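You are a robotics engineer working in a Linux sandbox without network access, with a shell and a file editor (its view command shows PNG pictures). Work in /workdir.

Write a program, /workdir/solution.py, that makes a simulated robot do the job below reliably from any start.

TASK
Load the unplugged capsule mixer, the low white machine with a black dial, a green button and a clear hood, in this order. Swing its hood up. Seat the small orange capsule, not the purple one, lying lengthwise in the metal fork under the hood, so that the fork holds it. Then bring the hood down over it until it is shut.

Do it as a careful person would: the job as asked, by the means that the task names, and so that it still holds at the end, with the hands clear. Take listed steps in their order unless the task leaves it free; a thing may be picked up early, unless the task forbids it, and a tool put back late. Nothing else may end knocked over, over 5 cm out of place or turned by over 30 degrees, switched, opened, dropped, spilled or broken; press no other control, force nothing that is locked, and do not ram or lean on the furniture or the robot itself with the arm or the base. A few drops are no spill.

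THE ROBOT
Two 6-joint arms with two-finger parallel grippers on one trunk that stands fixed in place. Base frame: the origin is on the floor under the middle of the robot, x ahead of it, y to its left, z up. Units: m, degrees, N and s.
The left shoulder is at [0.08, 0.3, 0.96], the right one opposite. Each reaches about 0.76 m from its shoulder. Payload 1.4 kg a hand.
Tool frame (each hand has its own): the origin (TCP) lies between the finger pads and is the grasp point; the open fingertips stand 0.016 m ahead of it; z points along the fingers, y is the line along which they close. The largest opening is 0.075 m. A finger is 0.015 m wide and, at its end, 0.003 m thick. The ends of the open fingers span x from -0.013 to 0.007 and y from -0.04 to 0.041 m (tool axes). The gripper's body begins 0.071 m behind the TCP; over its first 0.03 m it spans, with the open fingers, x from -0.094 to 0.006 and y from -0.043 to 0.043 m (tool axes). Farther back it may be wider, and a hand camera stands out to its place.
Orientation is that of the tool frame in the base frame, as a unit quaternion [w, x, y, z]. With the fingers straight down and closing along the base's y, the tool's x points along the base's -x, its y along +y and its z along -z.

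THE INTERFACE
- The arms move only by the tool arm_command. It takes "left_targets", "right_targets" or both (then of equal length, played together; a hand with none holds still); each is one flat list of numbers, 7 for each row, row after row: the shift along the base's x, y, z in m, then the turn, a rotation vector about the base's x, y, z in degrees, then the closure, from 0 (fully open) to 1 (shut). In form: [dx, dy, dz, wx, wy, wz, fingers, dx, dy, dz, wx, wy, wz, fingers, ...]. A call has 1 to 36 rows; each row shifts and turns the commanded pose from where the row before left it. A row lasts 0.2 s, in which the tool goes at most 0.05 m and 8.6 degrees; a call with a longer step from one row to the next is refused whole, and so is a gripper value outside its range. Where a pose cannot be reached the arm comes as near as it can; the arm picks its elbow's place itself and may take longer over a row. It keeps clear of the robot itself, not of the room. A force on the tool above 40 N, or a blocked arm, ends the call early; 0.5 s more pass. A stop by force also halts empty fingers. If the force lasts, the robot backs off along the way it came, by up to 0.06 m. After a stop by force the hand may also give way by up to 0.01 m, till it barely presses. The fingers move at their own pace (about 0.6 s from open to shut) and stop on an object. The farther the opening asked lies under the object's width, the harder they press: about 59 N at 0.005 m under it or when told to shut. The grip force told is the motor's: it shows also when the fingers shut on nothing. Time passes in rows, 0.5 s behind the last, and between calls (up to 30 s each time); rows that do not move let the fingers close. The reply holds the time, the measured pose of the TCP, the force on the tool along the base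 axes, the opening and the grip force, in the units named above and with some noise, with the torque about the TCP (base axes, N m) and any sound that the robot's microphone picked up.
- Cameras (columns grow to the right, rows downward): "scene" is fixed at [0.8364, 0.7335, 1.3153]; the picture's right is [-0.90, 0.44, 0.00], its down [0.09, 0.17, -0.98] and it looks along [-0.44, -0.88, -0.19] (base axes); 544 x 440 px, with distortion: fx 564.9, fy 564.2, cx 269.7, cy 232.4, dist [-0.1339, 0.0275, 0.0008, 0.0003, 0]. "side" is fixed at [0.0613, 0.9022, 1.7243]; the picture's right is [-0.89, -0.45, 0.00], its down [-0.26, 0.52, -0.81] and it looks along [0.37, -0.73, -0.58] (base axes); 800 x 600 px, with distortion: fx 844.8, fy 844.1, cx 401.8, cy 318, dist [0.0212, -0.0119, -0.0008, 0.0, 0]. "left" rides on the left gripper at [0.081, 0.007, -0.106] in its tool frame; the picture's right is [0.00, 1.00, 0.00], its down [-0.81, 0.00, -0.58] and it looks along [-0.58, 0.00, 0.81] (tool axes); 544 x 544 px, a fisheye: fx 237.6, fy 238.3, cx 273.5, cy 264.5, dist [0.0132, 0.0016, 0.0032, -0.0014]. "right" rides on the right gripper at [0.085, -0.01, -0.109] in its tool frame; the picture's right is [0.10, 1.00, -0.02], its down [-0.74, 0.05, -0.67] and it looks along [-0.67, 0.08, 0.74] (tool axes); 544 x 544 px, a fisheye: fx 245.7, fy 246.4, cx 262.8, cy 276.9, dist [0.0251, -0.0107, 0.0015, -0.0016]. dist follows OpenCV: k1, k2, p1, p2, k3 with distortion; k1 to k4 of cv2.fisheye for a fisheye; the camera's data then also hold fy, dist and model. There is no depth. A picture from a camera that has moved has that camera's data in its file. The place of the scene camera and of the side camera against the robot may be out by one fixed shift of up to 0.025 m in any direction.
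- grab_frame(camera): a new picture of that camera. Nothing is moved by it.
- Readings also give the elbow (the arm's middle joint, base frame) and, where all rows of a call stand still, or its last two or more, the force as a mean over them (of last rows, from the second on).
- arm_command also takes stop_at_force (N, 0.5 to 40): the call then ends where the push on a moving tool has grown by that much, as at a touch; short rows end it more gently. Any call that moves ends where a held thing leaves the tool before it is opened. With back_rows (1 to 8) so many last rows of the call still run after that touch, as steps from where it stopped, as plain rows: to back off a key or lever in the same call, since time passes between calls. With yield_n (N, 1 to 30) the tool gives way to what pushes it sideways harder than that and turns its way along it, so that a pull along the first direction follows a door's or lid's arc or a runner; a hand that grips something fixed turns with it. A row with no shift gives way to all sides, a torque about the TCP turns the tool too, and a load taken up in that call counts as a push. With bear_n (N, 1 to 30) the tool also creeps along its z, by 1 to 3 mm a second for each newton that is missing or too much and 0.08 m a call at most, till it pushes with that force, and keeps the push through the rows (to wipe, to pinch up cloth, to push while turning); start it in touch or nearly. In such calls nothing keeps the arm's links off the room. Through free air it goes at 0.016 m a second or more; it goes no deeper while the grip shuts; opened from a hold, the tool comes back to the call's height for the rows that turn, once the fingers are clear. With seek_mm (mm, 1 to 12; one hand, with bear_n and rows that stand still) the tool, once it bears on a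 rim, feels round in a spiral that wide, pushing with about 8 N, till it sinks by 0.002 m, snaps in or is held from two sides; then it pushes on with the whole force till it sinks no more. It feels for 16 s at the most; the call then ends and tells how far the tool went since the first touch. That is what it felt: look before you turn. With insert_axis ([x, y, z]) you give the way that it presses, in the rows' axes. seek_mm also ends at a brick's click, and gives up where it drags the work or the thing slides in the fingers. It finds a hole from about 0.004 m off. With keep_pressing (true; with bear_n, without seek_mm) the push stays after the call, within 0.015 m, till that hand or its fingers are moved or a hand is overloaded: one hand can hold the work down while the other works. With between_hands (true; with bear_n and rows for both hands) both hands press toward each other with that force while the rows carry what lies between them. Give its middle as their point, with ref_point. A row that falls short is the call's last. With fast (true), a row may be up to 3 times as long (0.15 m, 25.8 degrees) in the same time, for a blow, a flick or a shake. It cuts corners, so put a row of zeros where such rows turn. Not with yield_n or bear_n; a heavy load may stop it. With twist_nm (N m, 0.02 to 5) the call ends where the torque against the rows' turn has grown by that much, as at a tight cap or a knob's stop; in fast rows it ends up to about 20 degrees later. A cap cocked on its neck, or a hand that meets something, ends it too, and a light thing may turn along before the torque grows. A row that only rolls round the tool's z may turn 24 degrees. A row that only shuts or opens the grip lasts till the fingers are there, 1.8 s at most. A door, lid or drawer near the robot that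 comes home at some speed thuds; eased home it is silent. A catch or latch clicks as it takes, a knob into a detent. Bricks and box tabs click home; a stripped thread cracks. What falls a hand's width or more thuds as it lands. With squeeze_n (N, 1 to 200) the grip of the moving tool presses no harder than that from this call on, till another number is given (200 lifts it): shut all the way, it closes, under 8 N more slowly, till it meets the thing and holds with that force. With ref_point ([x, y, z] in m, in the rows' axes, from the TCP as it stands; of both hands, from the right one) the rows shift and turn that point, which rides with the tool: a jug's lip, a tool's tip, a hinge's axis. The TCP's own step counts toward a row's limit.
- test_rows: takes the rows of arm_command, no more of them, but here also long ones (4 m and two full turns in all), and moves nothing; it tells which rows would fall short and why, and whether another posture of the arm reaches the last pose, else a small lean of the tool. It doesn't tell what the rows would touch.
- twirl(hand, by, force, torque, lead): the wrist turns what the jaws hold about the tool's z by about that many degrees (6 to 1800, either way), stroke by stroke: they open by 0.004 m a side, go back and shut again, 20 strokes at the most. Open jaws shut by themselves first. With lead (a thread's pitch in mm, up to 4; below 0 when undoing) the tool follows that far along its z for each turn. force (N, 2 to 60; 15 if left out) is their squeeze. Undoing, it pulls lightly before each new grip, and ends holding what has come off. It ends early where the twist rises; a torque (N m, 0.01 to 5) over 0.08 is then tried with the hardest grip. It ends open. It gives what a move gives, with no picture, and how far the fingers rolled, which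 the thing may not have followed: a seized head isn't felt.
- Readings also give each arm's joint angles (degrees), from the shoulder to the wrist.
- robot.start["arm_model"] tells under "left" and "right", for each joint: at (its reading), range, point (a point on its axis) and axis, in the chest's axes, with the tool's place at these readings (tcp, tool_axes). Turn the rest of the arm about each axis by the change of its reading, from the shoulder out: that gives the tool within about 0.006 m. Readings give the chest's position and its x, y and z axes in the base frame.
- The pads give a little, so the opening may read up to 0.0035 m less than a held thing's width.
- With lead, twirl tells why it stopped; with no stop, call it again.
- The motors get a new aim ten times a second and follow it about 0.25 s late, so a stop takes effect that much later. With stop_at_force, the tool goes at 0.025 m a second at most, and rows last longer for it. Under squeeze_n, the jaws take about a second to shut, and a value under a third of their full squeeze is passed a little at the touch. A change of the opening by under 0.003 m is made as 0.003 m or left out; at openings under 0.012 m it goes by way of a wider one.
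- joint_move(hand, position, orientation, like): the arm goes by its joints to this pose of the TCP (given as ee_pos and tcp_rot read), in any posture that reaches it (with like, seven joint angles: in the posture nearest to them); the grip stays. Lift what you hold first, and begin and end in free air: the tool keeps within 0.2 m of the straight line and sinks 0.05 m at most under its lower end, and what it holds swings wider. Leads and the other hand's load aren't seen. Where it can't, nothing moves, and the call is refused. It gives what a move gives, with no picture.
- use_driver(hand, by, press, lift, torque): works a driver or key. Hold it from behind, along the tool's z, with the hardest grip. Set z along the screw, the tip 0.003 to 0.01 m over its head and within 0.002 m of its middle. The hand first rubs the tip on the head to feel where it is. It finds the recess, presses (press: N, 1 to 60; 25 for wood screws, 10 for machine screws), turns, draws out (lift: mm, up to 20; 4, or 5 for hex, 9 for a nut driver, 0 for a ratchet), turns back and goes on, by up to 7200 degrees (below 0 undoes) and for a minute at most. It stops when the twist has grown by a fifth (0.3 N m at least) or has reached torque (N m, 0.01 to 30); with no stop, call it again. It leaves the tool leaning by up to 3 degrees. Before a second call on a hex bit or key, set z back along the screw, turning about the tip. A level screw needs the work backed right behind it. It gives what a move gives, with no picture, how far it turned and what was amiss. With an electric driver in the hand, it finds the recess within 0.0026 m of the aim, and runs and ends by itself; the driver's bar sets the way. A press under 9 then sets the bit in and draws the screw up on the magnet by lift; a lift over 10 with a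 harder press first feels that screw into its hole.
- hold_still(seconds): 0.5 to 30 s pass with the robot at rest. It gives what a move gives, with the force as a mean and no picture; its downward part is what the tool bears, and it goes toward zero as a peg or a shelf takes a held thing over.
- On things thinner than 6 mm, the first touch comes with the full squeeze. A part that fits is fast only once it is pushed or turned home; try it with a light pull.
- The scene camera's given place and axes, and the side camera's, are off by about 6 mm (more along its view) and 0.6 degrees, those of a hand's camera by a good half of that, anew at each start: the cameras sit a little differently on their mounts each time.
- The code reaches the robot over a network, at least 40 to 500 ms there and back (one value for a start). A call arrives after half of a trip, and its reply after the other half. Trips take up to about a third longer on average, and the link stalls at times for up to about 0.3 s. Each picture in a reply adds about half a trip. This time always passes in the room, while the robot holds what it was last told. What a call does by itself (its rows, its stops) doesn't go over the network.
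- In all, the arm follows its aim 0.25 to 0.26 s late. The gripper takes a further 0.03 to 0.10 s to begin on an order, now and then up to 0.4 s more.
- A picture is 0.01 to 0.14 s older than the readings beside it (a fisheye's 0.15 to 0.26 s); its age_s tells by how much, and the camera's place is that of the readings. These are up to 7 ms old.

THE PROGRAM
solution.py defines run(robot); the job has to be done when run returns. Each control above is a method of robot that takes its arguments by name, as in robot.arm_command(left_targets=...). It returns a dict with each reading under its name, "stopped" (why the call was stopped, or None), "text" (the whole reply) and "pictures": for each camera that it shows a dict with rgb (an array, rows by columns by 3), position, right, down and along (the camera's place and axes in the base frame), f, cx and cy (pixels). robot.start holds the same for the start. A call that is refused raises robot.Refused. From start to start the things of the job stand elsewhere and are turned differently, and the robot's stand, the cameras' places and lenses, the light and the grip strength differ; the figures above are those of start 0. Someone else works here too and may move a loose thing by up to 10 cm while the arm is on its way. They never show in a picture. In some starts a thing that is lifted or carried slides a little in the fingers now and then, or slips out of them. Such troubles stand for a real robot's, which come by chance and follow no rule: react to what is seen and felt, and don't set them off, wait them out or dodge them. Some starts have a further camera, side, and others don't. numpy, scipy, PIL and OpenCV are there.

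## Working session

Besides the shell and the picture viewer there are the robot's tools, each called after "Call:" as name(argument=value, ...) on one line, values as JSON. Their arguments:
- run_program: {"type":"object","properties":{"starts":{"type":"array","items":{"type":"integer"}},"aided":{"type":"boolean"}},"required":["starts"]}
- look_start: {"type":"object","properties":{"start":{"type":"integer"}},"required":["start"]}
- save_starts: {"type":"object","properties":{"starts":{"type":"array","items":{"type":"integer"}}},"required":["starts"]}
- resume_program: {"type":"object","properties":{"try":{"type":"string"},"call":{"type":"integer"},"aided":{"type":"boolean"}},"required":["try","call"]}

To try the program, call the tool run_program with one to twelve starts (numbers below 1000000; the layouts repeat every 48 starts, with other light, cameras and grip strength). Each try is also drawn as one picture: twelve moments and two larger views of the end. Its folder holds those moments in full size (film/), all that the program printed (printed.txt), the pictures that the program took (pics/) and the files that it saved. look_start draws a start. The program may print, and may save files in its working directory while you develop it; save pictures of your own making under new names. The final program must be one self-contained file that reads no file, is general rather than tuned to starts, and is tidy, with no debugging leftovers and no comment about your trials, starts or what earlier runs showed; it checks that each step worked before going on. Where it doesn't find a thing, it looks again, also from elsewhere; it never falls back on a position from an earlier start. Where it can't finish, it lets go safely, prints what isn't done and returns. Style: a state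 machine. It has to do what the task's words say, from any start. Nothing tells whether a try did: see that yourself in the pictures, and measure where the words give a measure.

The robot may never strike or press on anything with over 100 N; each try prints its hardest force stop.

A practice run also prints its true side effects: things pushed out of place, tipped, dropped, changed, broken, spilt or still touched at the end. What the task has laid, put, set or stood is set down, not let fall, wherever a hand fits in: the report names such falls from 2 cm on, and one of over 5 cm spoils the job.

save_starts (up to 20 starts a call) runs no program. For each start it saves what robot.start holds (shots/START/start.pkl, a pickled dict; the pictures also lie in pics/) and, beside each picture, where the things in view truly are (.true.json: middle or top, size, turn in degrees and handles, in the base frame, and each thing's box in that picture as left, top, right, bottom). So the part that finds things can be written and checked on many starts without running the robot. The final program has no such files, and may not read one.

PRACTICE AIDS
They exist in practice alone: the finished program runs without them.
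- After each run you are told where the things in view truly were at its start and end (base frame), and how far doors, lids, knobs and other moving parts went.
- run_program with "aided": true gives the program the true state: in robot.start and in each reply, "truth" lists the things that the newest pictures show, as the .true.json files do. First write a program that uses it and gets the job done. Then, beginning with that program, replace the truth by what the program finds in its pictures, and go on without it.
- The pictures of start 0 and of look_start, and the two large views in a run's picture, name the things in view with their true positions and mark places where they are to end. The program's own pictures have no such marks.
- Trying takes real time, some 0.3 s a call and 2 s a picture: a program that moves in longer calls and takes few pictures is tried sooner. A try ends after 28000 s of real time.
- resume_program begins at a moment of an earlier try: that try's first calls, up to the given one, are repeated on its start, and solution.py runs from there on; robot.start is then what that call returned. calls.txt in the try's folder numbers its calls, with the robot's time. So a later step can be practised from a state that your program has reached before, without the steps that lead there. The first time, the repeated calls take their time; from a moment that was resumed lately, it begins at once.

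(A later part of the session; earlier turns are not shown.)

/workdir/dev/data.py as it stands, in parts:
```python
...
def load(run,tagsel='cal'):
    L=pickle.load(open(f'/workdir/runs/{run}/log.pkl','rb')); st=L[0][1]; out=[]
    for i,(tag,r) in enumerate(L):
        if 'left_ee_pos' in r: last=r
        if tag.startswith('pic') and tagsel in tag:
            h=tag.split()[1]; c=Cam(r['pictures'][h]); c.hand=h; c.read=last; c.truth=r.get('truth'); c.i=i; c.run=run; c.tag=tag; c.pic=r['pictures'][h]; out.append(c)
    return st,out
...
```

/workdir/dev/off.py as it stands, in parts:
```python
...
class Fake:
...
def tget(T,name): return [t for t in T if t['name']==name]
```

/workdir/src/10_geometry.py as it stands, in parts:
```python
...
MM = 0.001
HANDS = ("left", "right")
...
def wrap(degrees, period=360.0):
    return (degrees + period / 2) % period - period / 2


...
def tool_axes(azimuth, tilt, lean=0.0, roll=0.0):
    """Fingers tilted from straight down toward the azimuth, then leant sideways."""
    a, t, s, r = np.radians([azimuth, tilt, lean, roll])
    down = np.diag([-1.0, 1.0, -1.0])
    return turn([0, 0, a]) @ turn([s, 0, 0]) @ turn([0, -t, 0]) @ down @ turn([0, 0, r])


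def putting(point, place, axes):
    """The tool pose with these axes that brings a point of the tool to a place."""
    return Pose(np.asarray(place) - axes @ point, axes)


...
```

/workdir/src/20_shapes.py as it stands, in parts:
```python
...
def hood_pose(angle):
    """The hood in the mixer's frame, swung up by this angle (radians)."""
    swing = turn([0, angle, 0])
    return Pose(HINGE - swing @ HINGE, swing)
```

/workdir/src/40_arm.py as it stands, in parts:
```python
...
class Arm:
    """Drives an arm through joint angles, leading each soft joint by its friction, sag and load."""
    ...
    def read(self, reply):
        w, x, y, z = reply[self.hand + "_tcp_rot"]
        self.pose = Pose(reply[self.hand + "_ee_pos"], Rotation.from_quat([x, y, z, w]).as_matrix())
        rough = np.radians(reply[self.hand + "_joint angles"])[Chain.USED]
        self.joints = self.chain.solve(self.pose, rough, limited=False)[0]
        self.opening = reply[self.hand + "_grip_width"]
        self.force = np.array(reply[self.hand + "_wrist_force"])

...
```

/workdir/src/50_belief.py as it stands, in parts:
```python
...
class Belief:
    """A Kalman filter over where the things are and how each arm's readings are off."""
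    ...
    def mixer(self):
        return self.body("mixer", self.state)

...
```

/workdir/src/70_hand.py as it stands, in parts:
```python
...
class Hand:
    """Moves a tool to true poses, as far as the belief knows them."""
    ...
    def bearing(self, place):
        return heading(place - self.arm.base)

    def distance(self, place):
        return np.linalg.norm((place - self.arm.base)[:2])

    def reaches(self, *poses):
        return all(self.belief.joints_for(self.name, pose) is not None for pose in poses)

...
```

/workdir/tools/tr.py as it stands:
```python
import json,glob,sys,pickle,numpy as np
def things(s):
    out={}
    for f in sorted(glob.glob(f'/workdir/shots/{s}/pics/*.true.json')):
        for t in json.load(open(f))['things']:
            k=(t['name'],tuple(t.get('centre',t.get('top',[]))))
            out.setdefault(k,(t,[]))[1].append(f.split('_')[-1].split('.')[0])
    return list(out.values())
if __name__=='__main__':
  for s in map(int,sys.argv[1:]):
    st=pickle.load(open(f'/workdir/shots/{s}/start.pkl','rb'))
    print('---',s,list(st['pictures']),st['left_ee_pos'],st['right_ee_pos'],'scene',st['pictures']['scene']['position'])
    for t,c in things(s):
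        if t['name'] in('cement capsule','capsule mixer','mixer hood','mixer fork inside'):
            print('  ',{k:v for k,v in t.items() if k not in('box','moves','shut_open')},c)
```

View /workdir/pics/m.png

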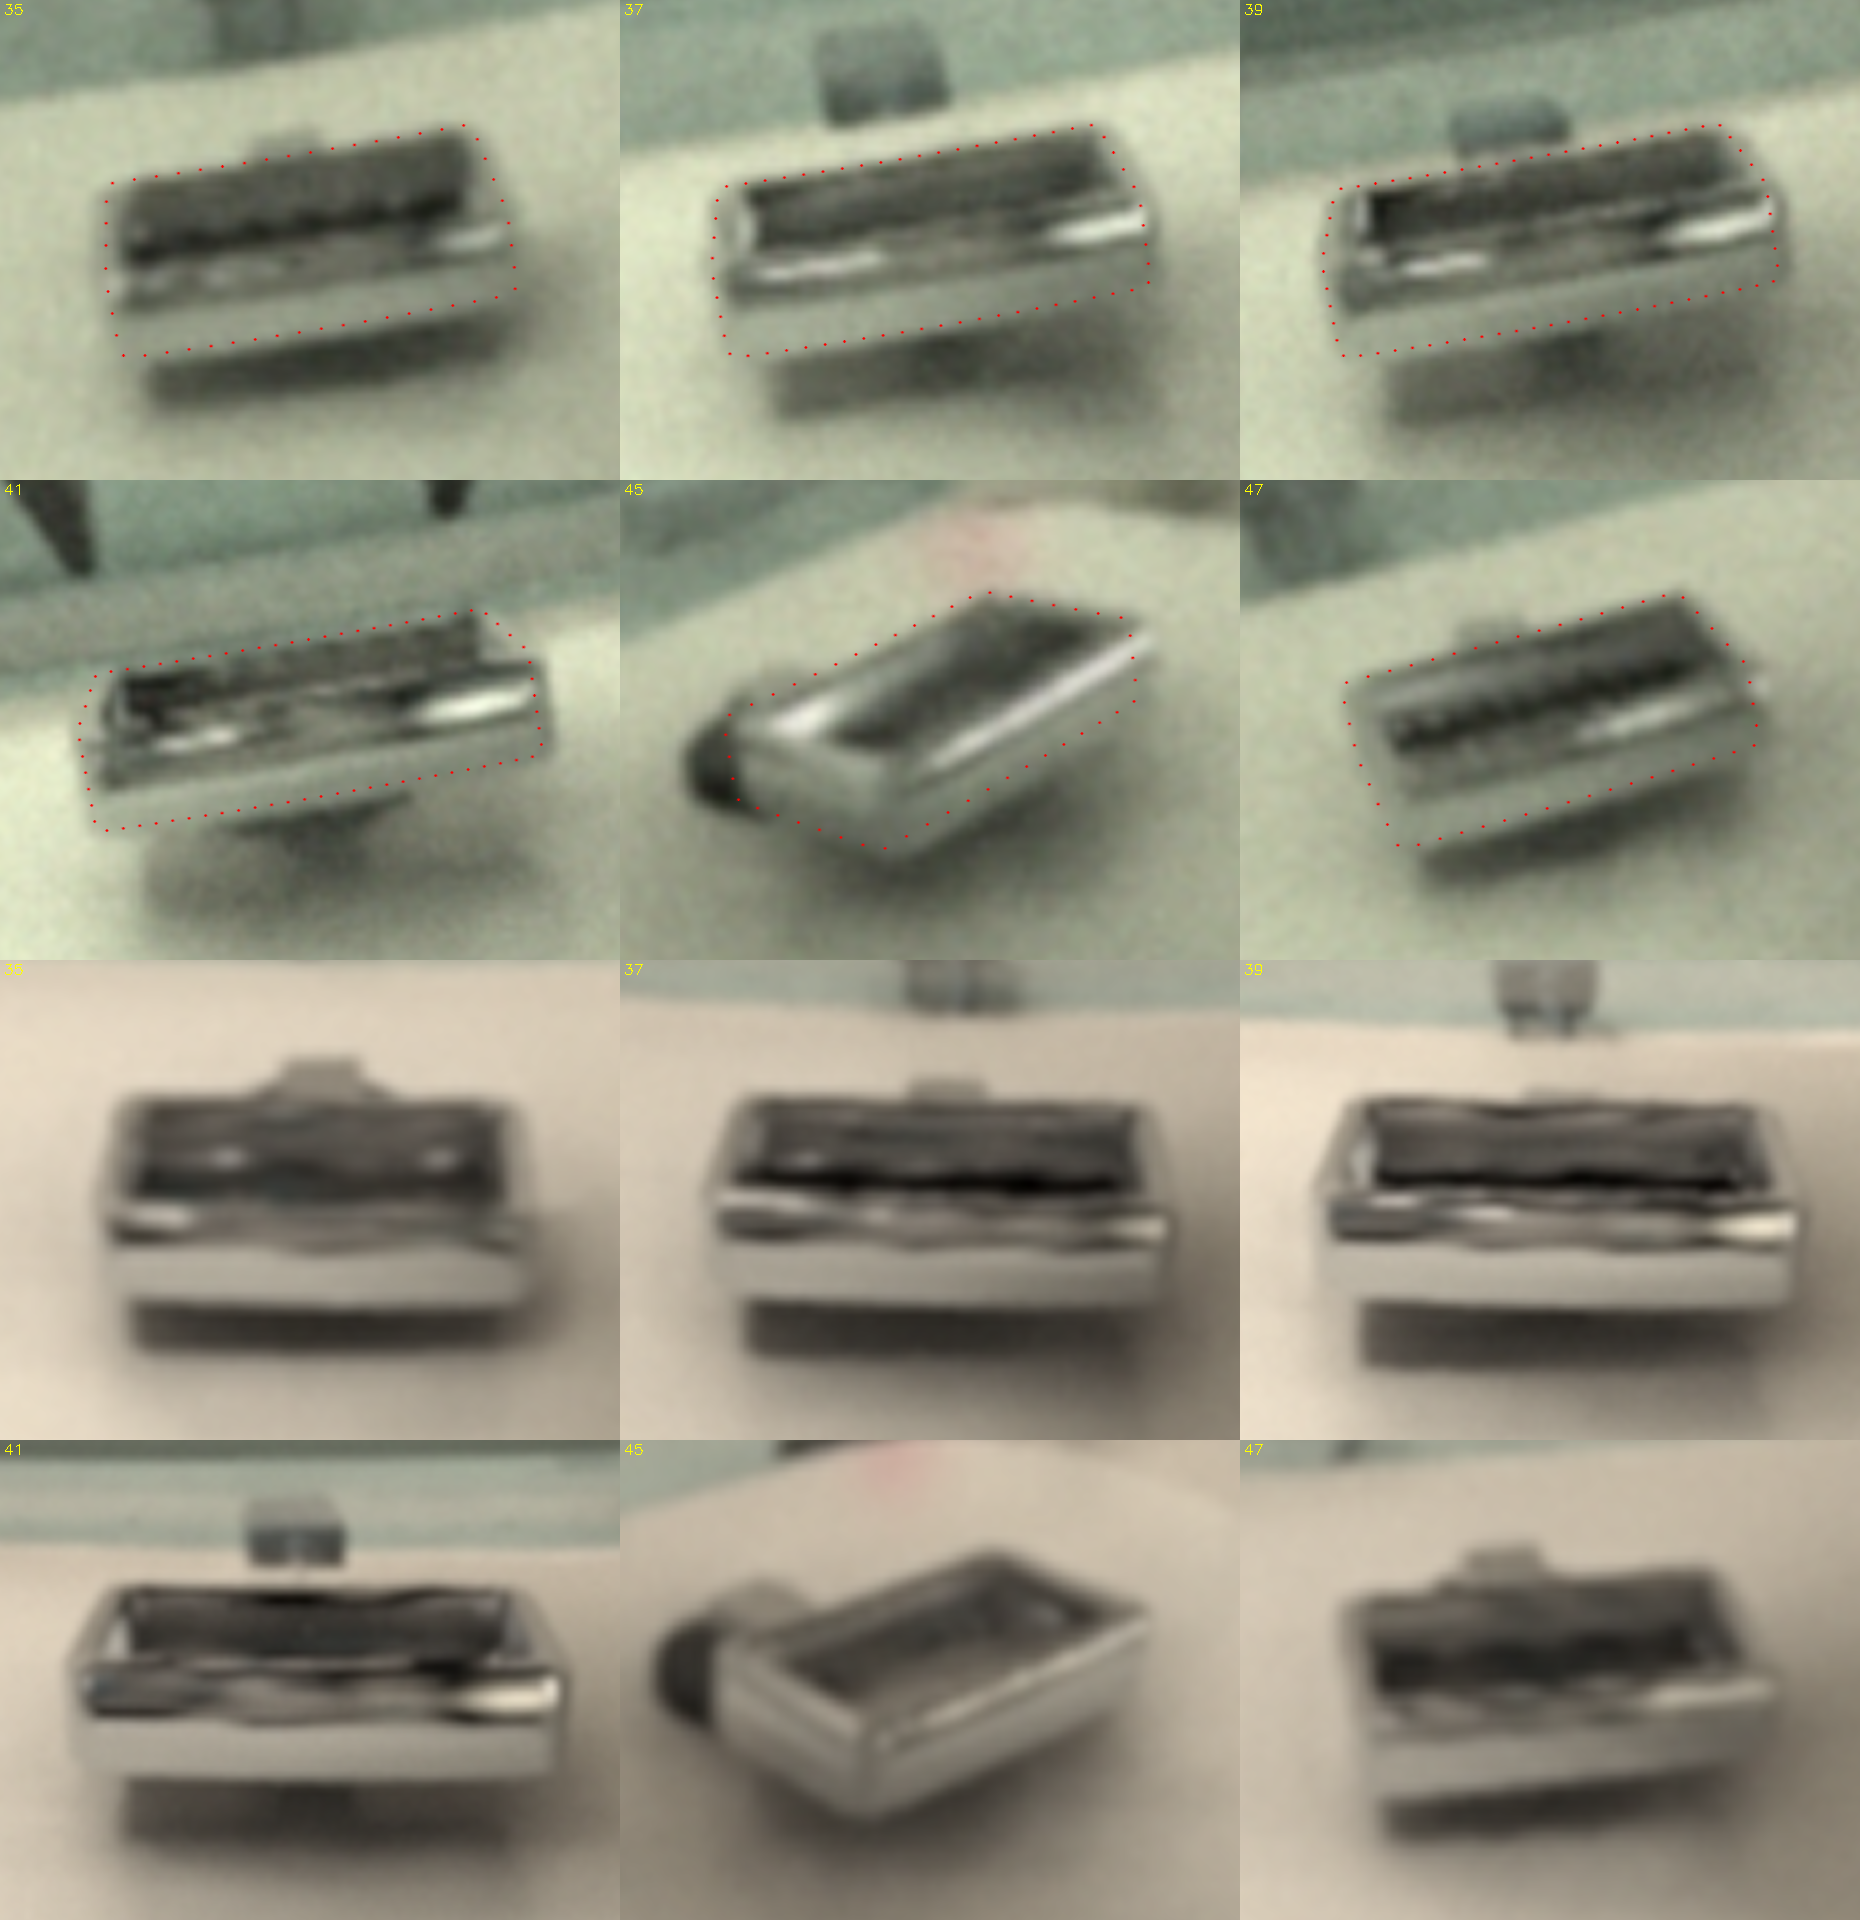

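```bash
cd /workdir && cat tools/tab.py; cat > dev/lay.py <<'EOF'
exec(open('/workdir/dev/off.py').read())
import json
def layout(k):
    T=[]
    for f in glob.glob(f'/workdir/shots/{k}/pics/*.true.json'):
        d=json.load(open(f)); T+=d if isinstance(d,list) else d['things']
    m=tget(T,'capsule mixer')[0]; c=[t for t in tget(T,'cement capsule') if t['yaw']!=m['yaw']]; pu=[t for t in tget(T,'cement capsule') if t['yaw']==m['yaw']]
    st=pickle.load(open(f'/workdir/shots/{k}/start.pkl','rb'))
    return st,m,c[0] if c else None,pu[0] if pu else None,T
EOF
cat > dev/t6.py <<'EOF'
exec(open('/workdir/dev/lay.py').read())
PINCH=np.array([-2,0,8])*MM; TAB=np.array([-76,0,140])*MM; G=np.array([2,0,11])*MM
for k in range(48):
    st,m,c,pu,T=layout(k)
    arms={h:Arm(Fake(st),h) for h in HANDS}; B=Belief(arms); H={h:Hand(arms[h],B) for h in HANDS}
    B.state[:4]=[*m['centre'][:2],m['centre'][2]-.05,np.radians(m['yaw']+90)]
    W=min(H.values(),key=lambda h:h.distance(B.mixer.p))
    def top(tilt): return max([a for a in range(50,101,2) if W.reaches(B.mixer@putting(PINCH,hood_pose(np.radians(a))(TAB),tool_axes(0,tilt)))],default=0)
    ins=min([t for t in range(30,80,2) if W.reaches(B.mixer@putting(G,[0,0,.14],tool_axes(0,t)))],default=0)
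    s=''
    if c:
      for h in H.values():
        s+=' | %s %.2f'%(h.name[0],h.distance(np.array(c['centre'])))
        for name,offs in(('ends',(90,-90)),('side',(0,180)),('skew',(25,-25,155,205))):
            s+=' %s %2d'%(name,min([t for t in range(10,66,5) for o in offs if abs(wrap(c['yaw']+o-h.bearing(np.array(c['centre']))))<100 and h.reaches(putting(G,c['centre'],tool_axes(c['yaw']+o,t)))],default=0))
    print(k,W.name[0],'%.2f'%W.distance(B.mixer.p),'hood',top(80),top(90),top(100),'ins',ins,s,c and c['tilt'])
EOF
python3 dev/t6.py
```

```text
import sys; sys.path.insert(0,'/workdir/tools')
from tr import *
for s in list(range(50))+[61,109]:
    st=pickle.load(open(f'/workdir/shots/{s}/start.pkl','rb'))
    T=things(s)
    m=[t for t,c in T if t['name']=='capsule mixer'][0]
    h=[t for t,c in T if t['name']=='mixer hood'][0]
    cs=[t for t,c in T if t['name']=='cement capsule']
    o=[c for c in cs if c['yaw']!=m['yaw']]; p=[c for c in cs if c['yaw']==m['yaw']]
    mc=np.array(m['centre']); 
    dl=np.linalg.norm(mc[:2]-[.06,.3]); dr=np.linalg.norm(mc[:2]-[.06,-.3])
    oc=np.array(o[0]['centre']) if o else np.zeros(3)
    a=np.radians(m['yaw']+90); R=np.array([[np.cos(a),np.sin(a)],[-np.sin(a),np.cos(a)]])
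    print(s,m['centre'],m['yaw']+90,m['size'][0],h['now'],'dl %.2f dr %.2f'%(dl,dr),'| O',oc,o and (o[0]['yaw'],o[0]['tilt'],o[0]['size'][0]),'dr %.2f'%np.linalg.norm(oc[:2]-[.06,-.3]),'rel',(R@(oc-mc)[:2]).round(2),'dP',p and np.linalg.norm(np.array(p[0]['centre'])-oc).round(3), np.round(st['pictures']['scene']['position'],1))
0 l 0.60 hood 86 100 100 ins 46  | l 0.77 ends  0 side  0 skew  0 | r 0.52 ends 15 side  0 skew 15 0
1 l 0.59 hood 92 100 100 ins 44  | l 0.67 ends  0 side 55 skew 50 | r 0.57 ends 50 side 30 skew 25 0
2 l 0.61 hood 84 98 100 ins 46  | l 0.73 ends 65 side  0 skew  0 | r 0.57 ends 65 side 25 skew 25 0
3 l 0.61 hood 84 100 100 ins 48  | l 0.69 ends  0 side 65 skew 55 | r 0.56 ends 25 side  0 skew 40 0
4 l 0.54 hood 100 100 100 ins 32  | l 0.57 ends  0 side 25 skew 30 | r 0.56 ends 25 side 35 skew 25 0
5 l 0.59 hood 94 100 100 ins 42  | l 0.66 ends  0 side 45 skew 50 | r 0.55 ends 25 side 30 skew 25 0
6 l 0.61 hood 84 98 100 ins 46  | l 0.65 ends  0 side 45 skew 45 | r 0.51 ends 15 side 20 skew 15 0
7 l 0.65 hood 70 82 90 ins 54  | l 0.57 ends  0 side 25 skew 25 | r 0.48 ends 10 side 10 skew 10 0
8 l 0.58 hood 100 100 100 ins 40  | l 0.62 ends 40 side  0 skew 45 | r 0.59 ends 35 side 40 skew 35 0
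9 l 0.60 hood 92 100 100 ins 42  | l 0.77 ends  0 side  0 skew  0 | r 0.68 ends 50 side  0 skew  0 0
10 l 0.56 hood 100 100 100 ins 36  | l 0.65 ends  0 side 45 skew 45 | r 0.57 ends 30 side  0 skew 35 0
11 l 0.61 hood 88 100 100 ins 44  | l 0.72 ends  0 side 60 skew  0 | r 0.60 ends 40 side 45 skew 35 0
12 l 0.61 hood 82 98 100 ins 48  | l 0.61 ends 40 side 55 skew 40 | r 0.52 ends  0 side 15 skew 15 0
13 r 0.55 hood 100 100 100 ins 38  | l 0.93 ends  0 side  0 skew  0 | r 0.50 ends 10 side 10 skew 10 0
14 l 0.63 hood 74 88 96 ins 54  | l 0.74 ends  0 side  0 skew 65 | r 0.51 ends 15 side 15 skew 15 0
15 l 0.62 hood 82 96 100 ins 48  | l 0.69 ends 55 side  0 skew  0 | r 0.56 ends  0 side 25 skew 25 0
16 l 0.61 hood 82 96 100 ins 46  | l 0.64 ends 65 side 50 skew 45 | r 0.53 ends 25 side 20 skew 15 0
17 l 0.56 hood 100 100 100 ins 34  | l 0.67 ends  0 side 50 skew 50 | r 0.65 ends 50 side  0 skew 55 0
18 l 0.59 hood 94 100 100 ins 42  | l 0.73 ends  0 side 65 skew  0 | r 0.67 ends 65 side 65 skew 50 0
19 l 0.60 hood 90 100 100 ins 44  | l 0.63 ends 45 side  0 skew 45 | r 0.45 ends 10 side 10 skew 10 0
20 l 0.62 hood 80 94 100 ins 48  | l 0.81 ends  0 side  0 skew  0 | r 0.60 ends  0 side 30 skew 35 0
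21 l 0.57 hood 100 100 100 ins 40  | l 0.55 ends  0 side 20 skew 20 | r 0.50 ends 15 side 15 skew 15 0
22 l 0.61 hood 86 100 100 ins 46  | l 0.89 ends  0 side  0 skew  0 | r 0.61 ends 35 side  0 skew 45 0
23 l 0.59 hood 94 100 100 ins 42  | l 0.59 ends 40 side 35 skew 30 | r 0.53 ends 20 side 35 skew 20 0
24 l 0.56 hood 100 100 100 ins 36  | l 0.70 ends 60 side  0 skew  0 | r 0.65 ends  0 side 45 skew 45 0
25 l 0.62 hood 78 92 100 ins 50  | l 0.79 ends  0 side  0 skew  0 | r 0.64 ends  0 side 45 skew 45 0
26 l 0.55 hood 100 100 100 ins 34  | l 0.73 ends  0 side 65 skew  0 | r 0.62 ends 40 side 65 skew 40 0
27 l 0.58 hood 92 100 100 ins 44  | l 0.58 ends 35 side 45 skew 35 | r 0.50 ends 20 side 15 skew 15 0
28 l 0.62 hood 78 92 100 ins 50  | l 0.82 ends  0 side  0 skew  0 | r 0.56 ends 35 side 25 skew 25 0
29 l 0.54 hood 100 100 100 ins 32  | l 0.64 ends 45 side  0 skew 55 | r 0.55 ends  0 side 25 skew 25 0
30 l 0.61 hood 84 98 100 ins 46  | l 0.76 ends  0 side  0 skew  0 | r 0.57 ends 30 side  0 skew 35 0
31 l 0.62 hood 76 90 98 ins 50  | l 0.72 ends  0 side 65 skew 60 | r 0.57 ends 30 side  0 skew 35 0
32 l 0.60 hood 88 100 100 ins 44  | l 0.83 ends  0 side  0 skew  0 | r 0.55 ends 45 side 25 skew 25 0
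33 r 0.46 hood 100 100 100 ins 30  | l 0.90 ends  0 side  0 skew  0 | r 0.43 ends 10 side 10 skew 10 0
34 l 0.63 hood 76 90 98 ins 50  | l 0.68 ends 50 side  0 skew  0 | r 0.56 ends 30 side 30 skew 25 0
35 l 0.59 hood 94 100 100 ins 44  | l 0.64 ends 40 side  0 skew  0 | r 0.50 ends 10 side 10 skew 10 0
36 l 0.59 hood 96 100 100 ins 42  | l 0.67 ends  0 side 55 skew 50 | r 0.52 ends 20 side 15 skew 15 0
37 l 0.56 hood 100 100 100 ins 38  | l 0.59 ends 35 side 45 skew 35 | r 0.56 ends 25 side 40 skew 30 0
38 l 0.60 hood 92 100 100 ins 44  | l 0.85 ends  0 side  0 skew  0 | r 0.62 ends  0 side 40 skew 35 0
39 l 0.60 hood 90 100 100 ins 44  | l 0.68 ends  0 side 55 skew 50 | r 0.62 ends 65 side 40 skew 35 0
40 l 0.63 hood 74 88 98 ins 52  | l 0.66 ends  0 side 55 skew 50 | r 0.53 ends 30 side 20 skew 20 0
41 l 0.65 hood 66 80 88 ins 56  | l 0.75 ends  0 side  0 skew  0 | r 0.61 ends  0 side 40 skew 35 0
42 l 0.55 hood 100 100 100 ins 34  | l 0.65 ends 45 side  0 skew  0 | r 0.51 ends 10 side 10 skew 10 0
43 l 0.65 hood 66 78 86 ins 56  | l 0.74 ends  0 side  0 skew 65 | r 0.53 ends 20 side  0 skew 25 0
44 l 0.64 hood 70 82 90 ins 54  | l 0.73 ends  0 side  0 skew  0 | r 0.61 ends 40 side 60 skew 40 0
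45 l 0.62 hood 80 94 100 ins 48  | l 0.73 ends  0 side  0 skew  0 | r 0.58 ends  0 side 30 skew 30 0
46 l 0.62 hood 82 96 100 ins 46  | l 0.81 ends  0 side  0 skew  0 | r 0.52 ends 15 side 15 skew 15 0
47 l 0.60 hood 88 100 100 ins 44  | l 0.80 ends  0 side  0 skew  0 | r 0.62 ends  0 side 40 skew 40 0
```

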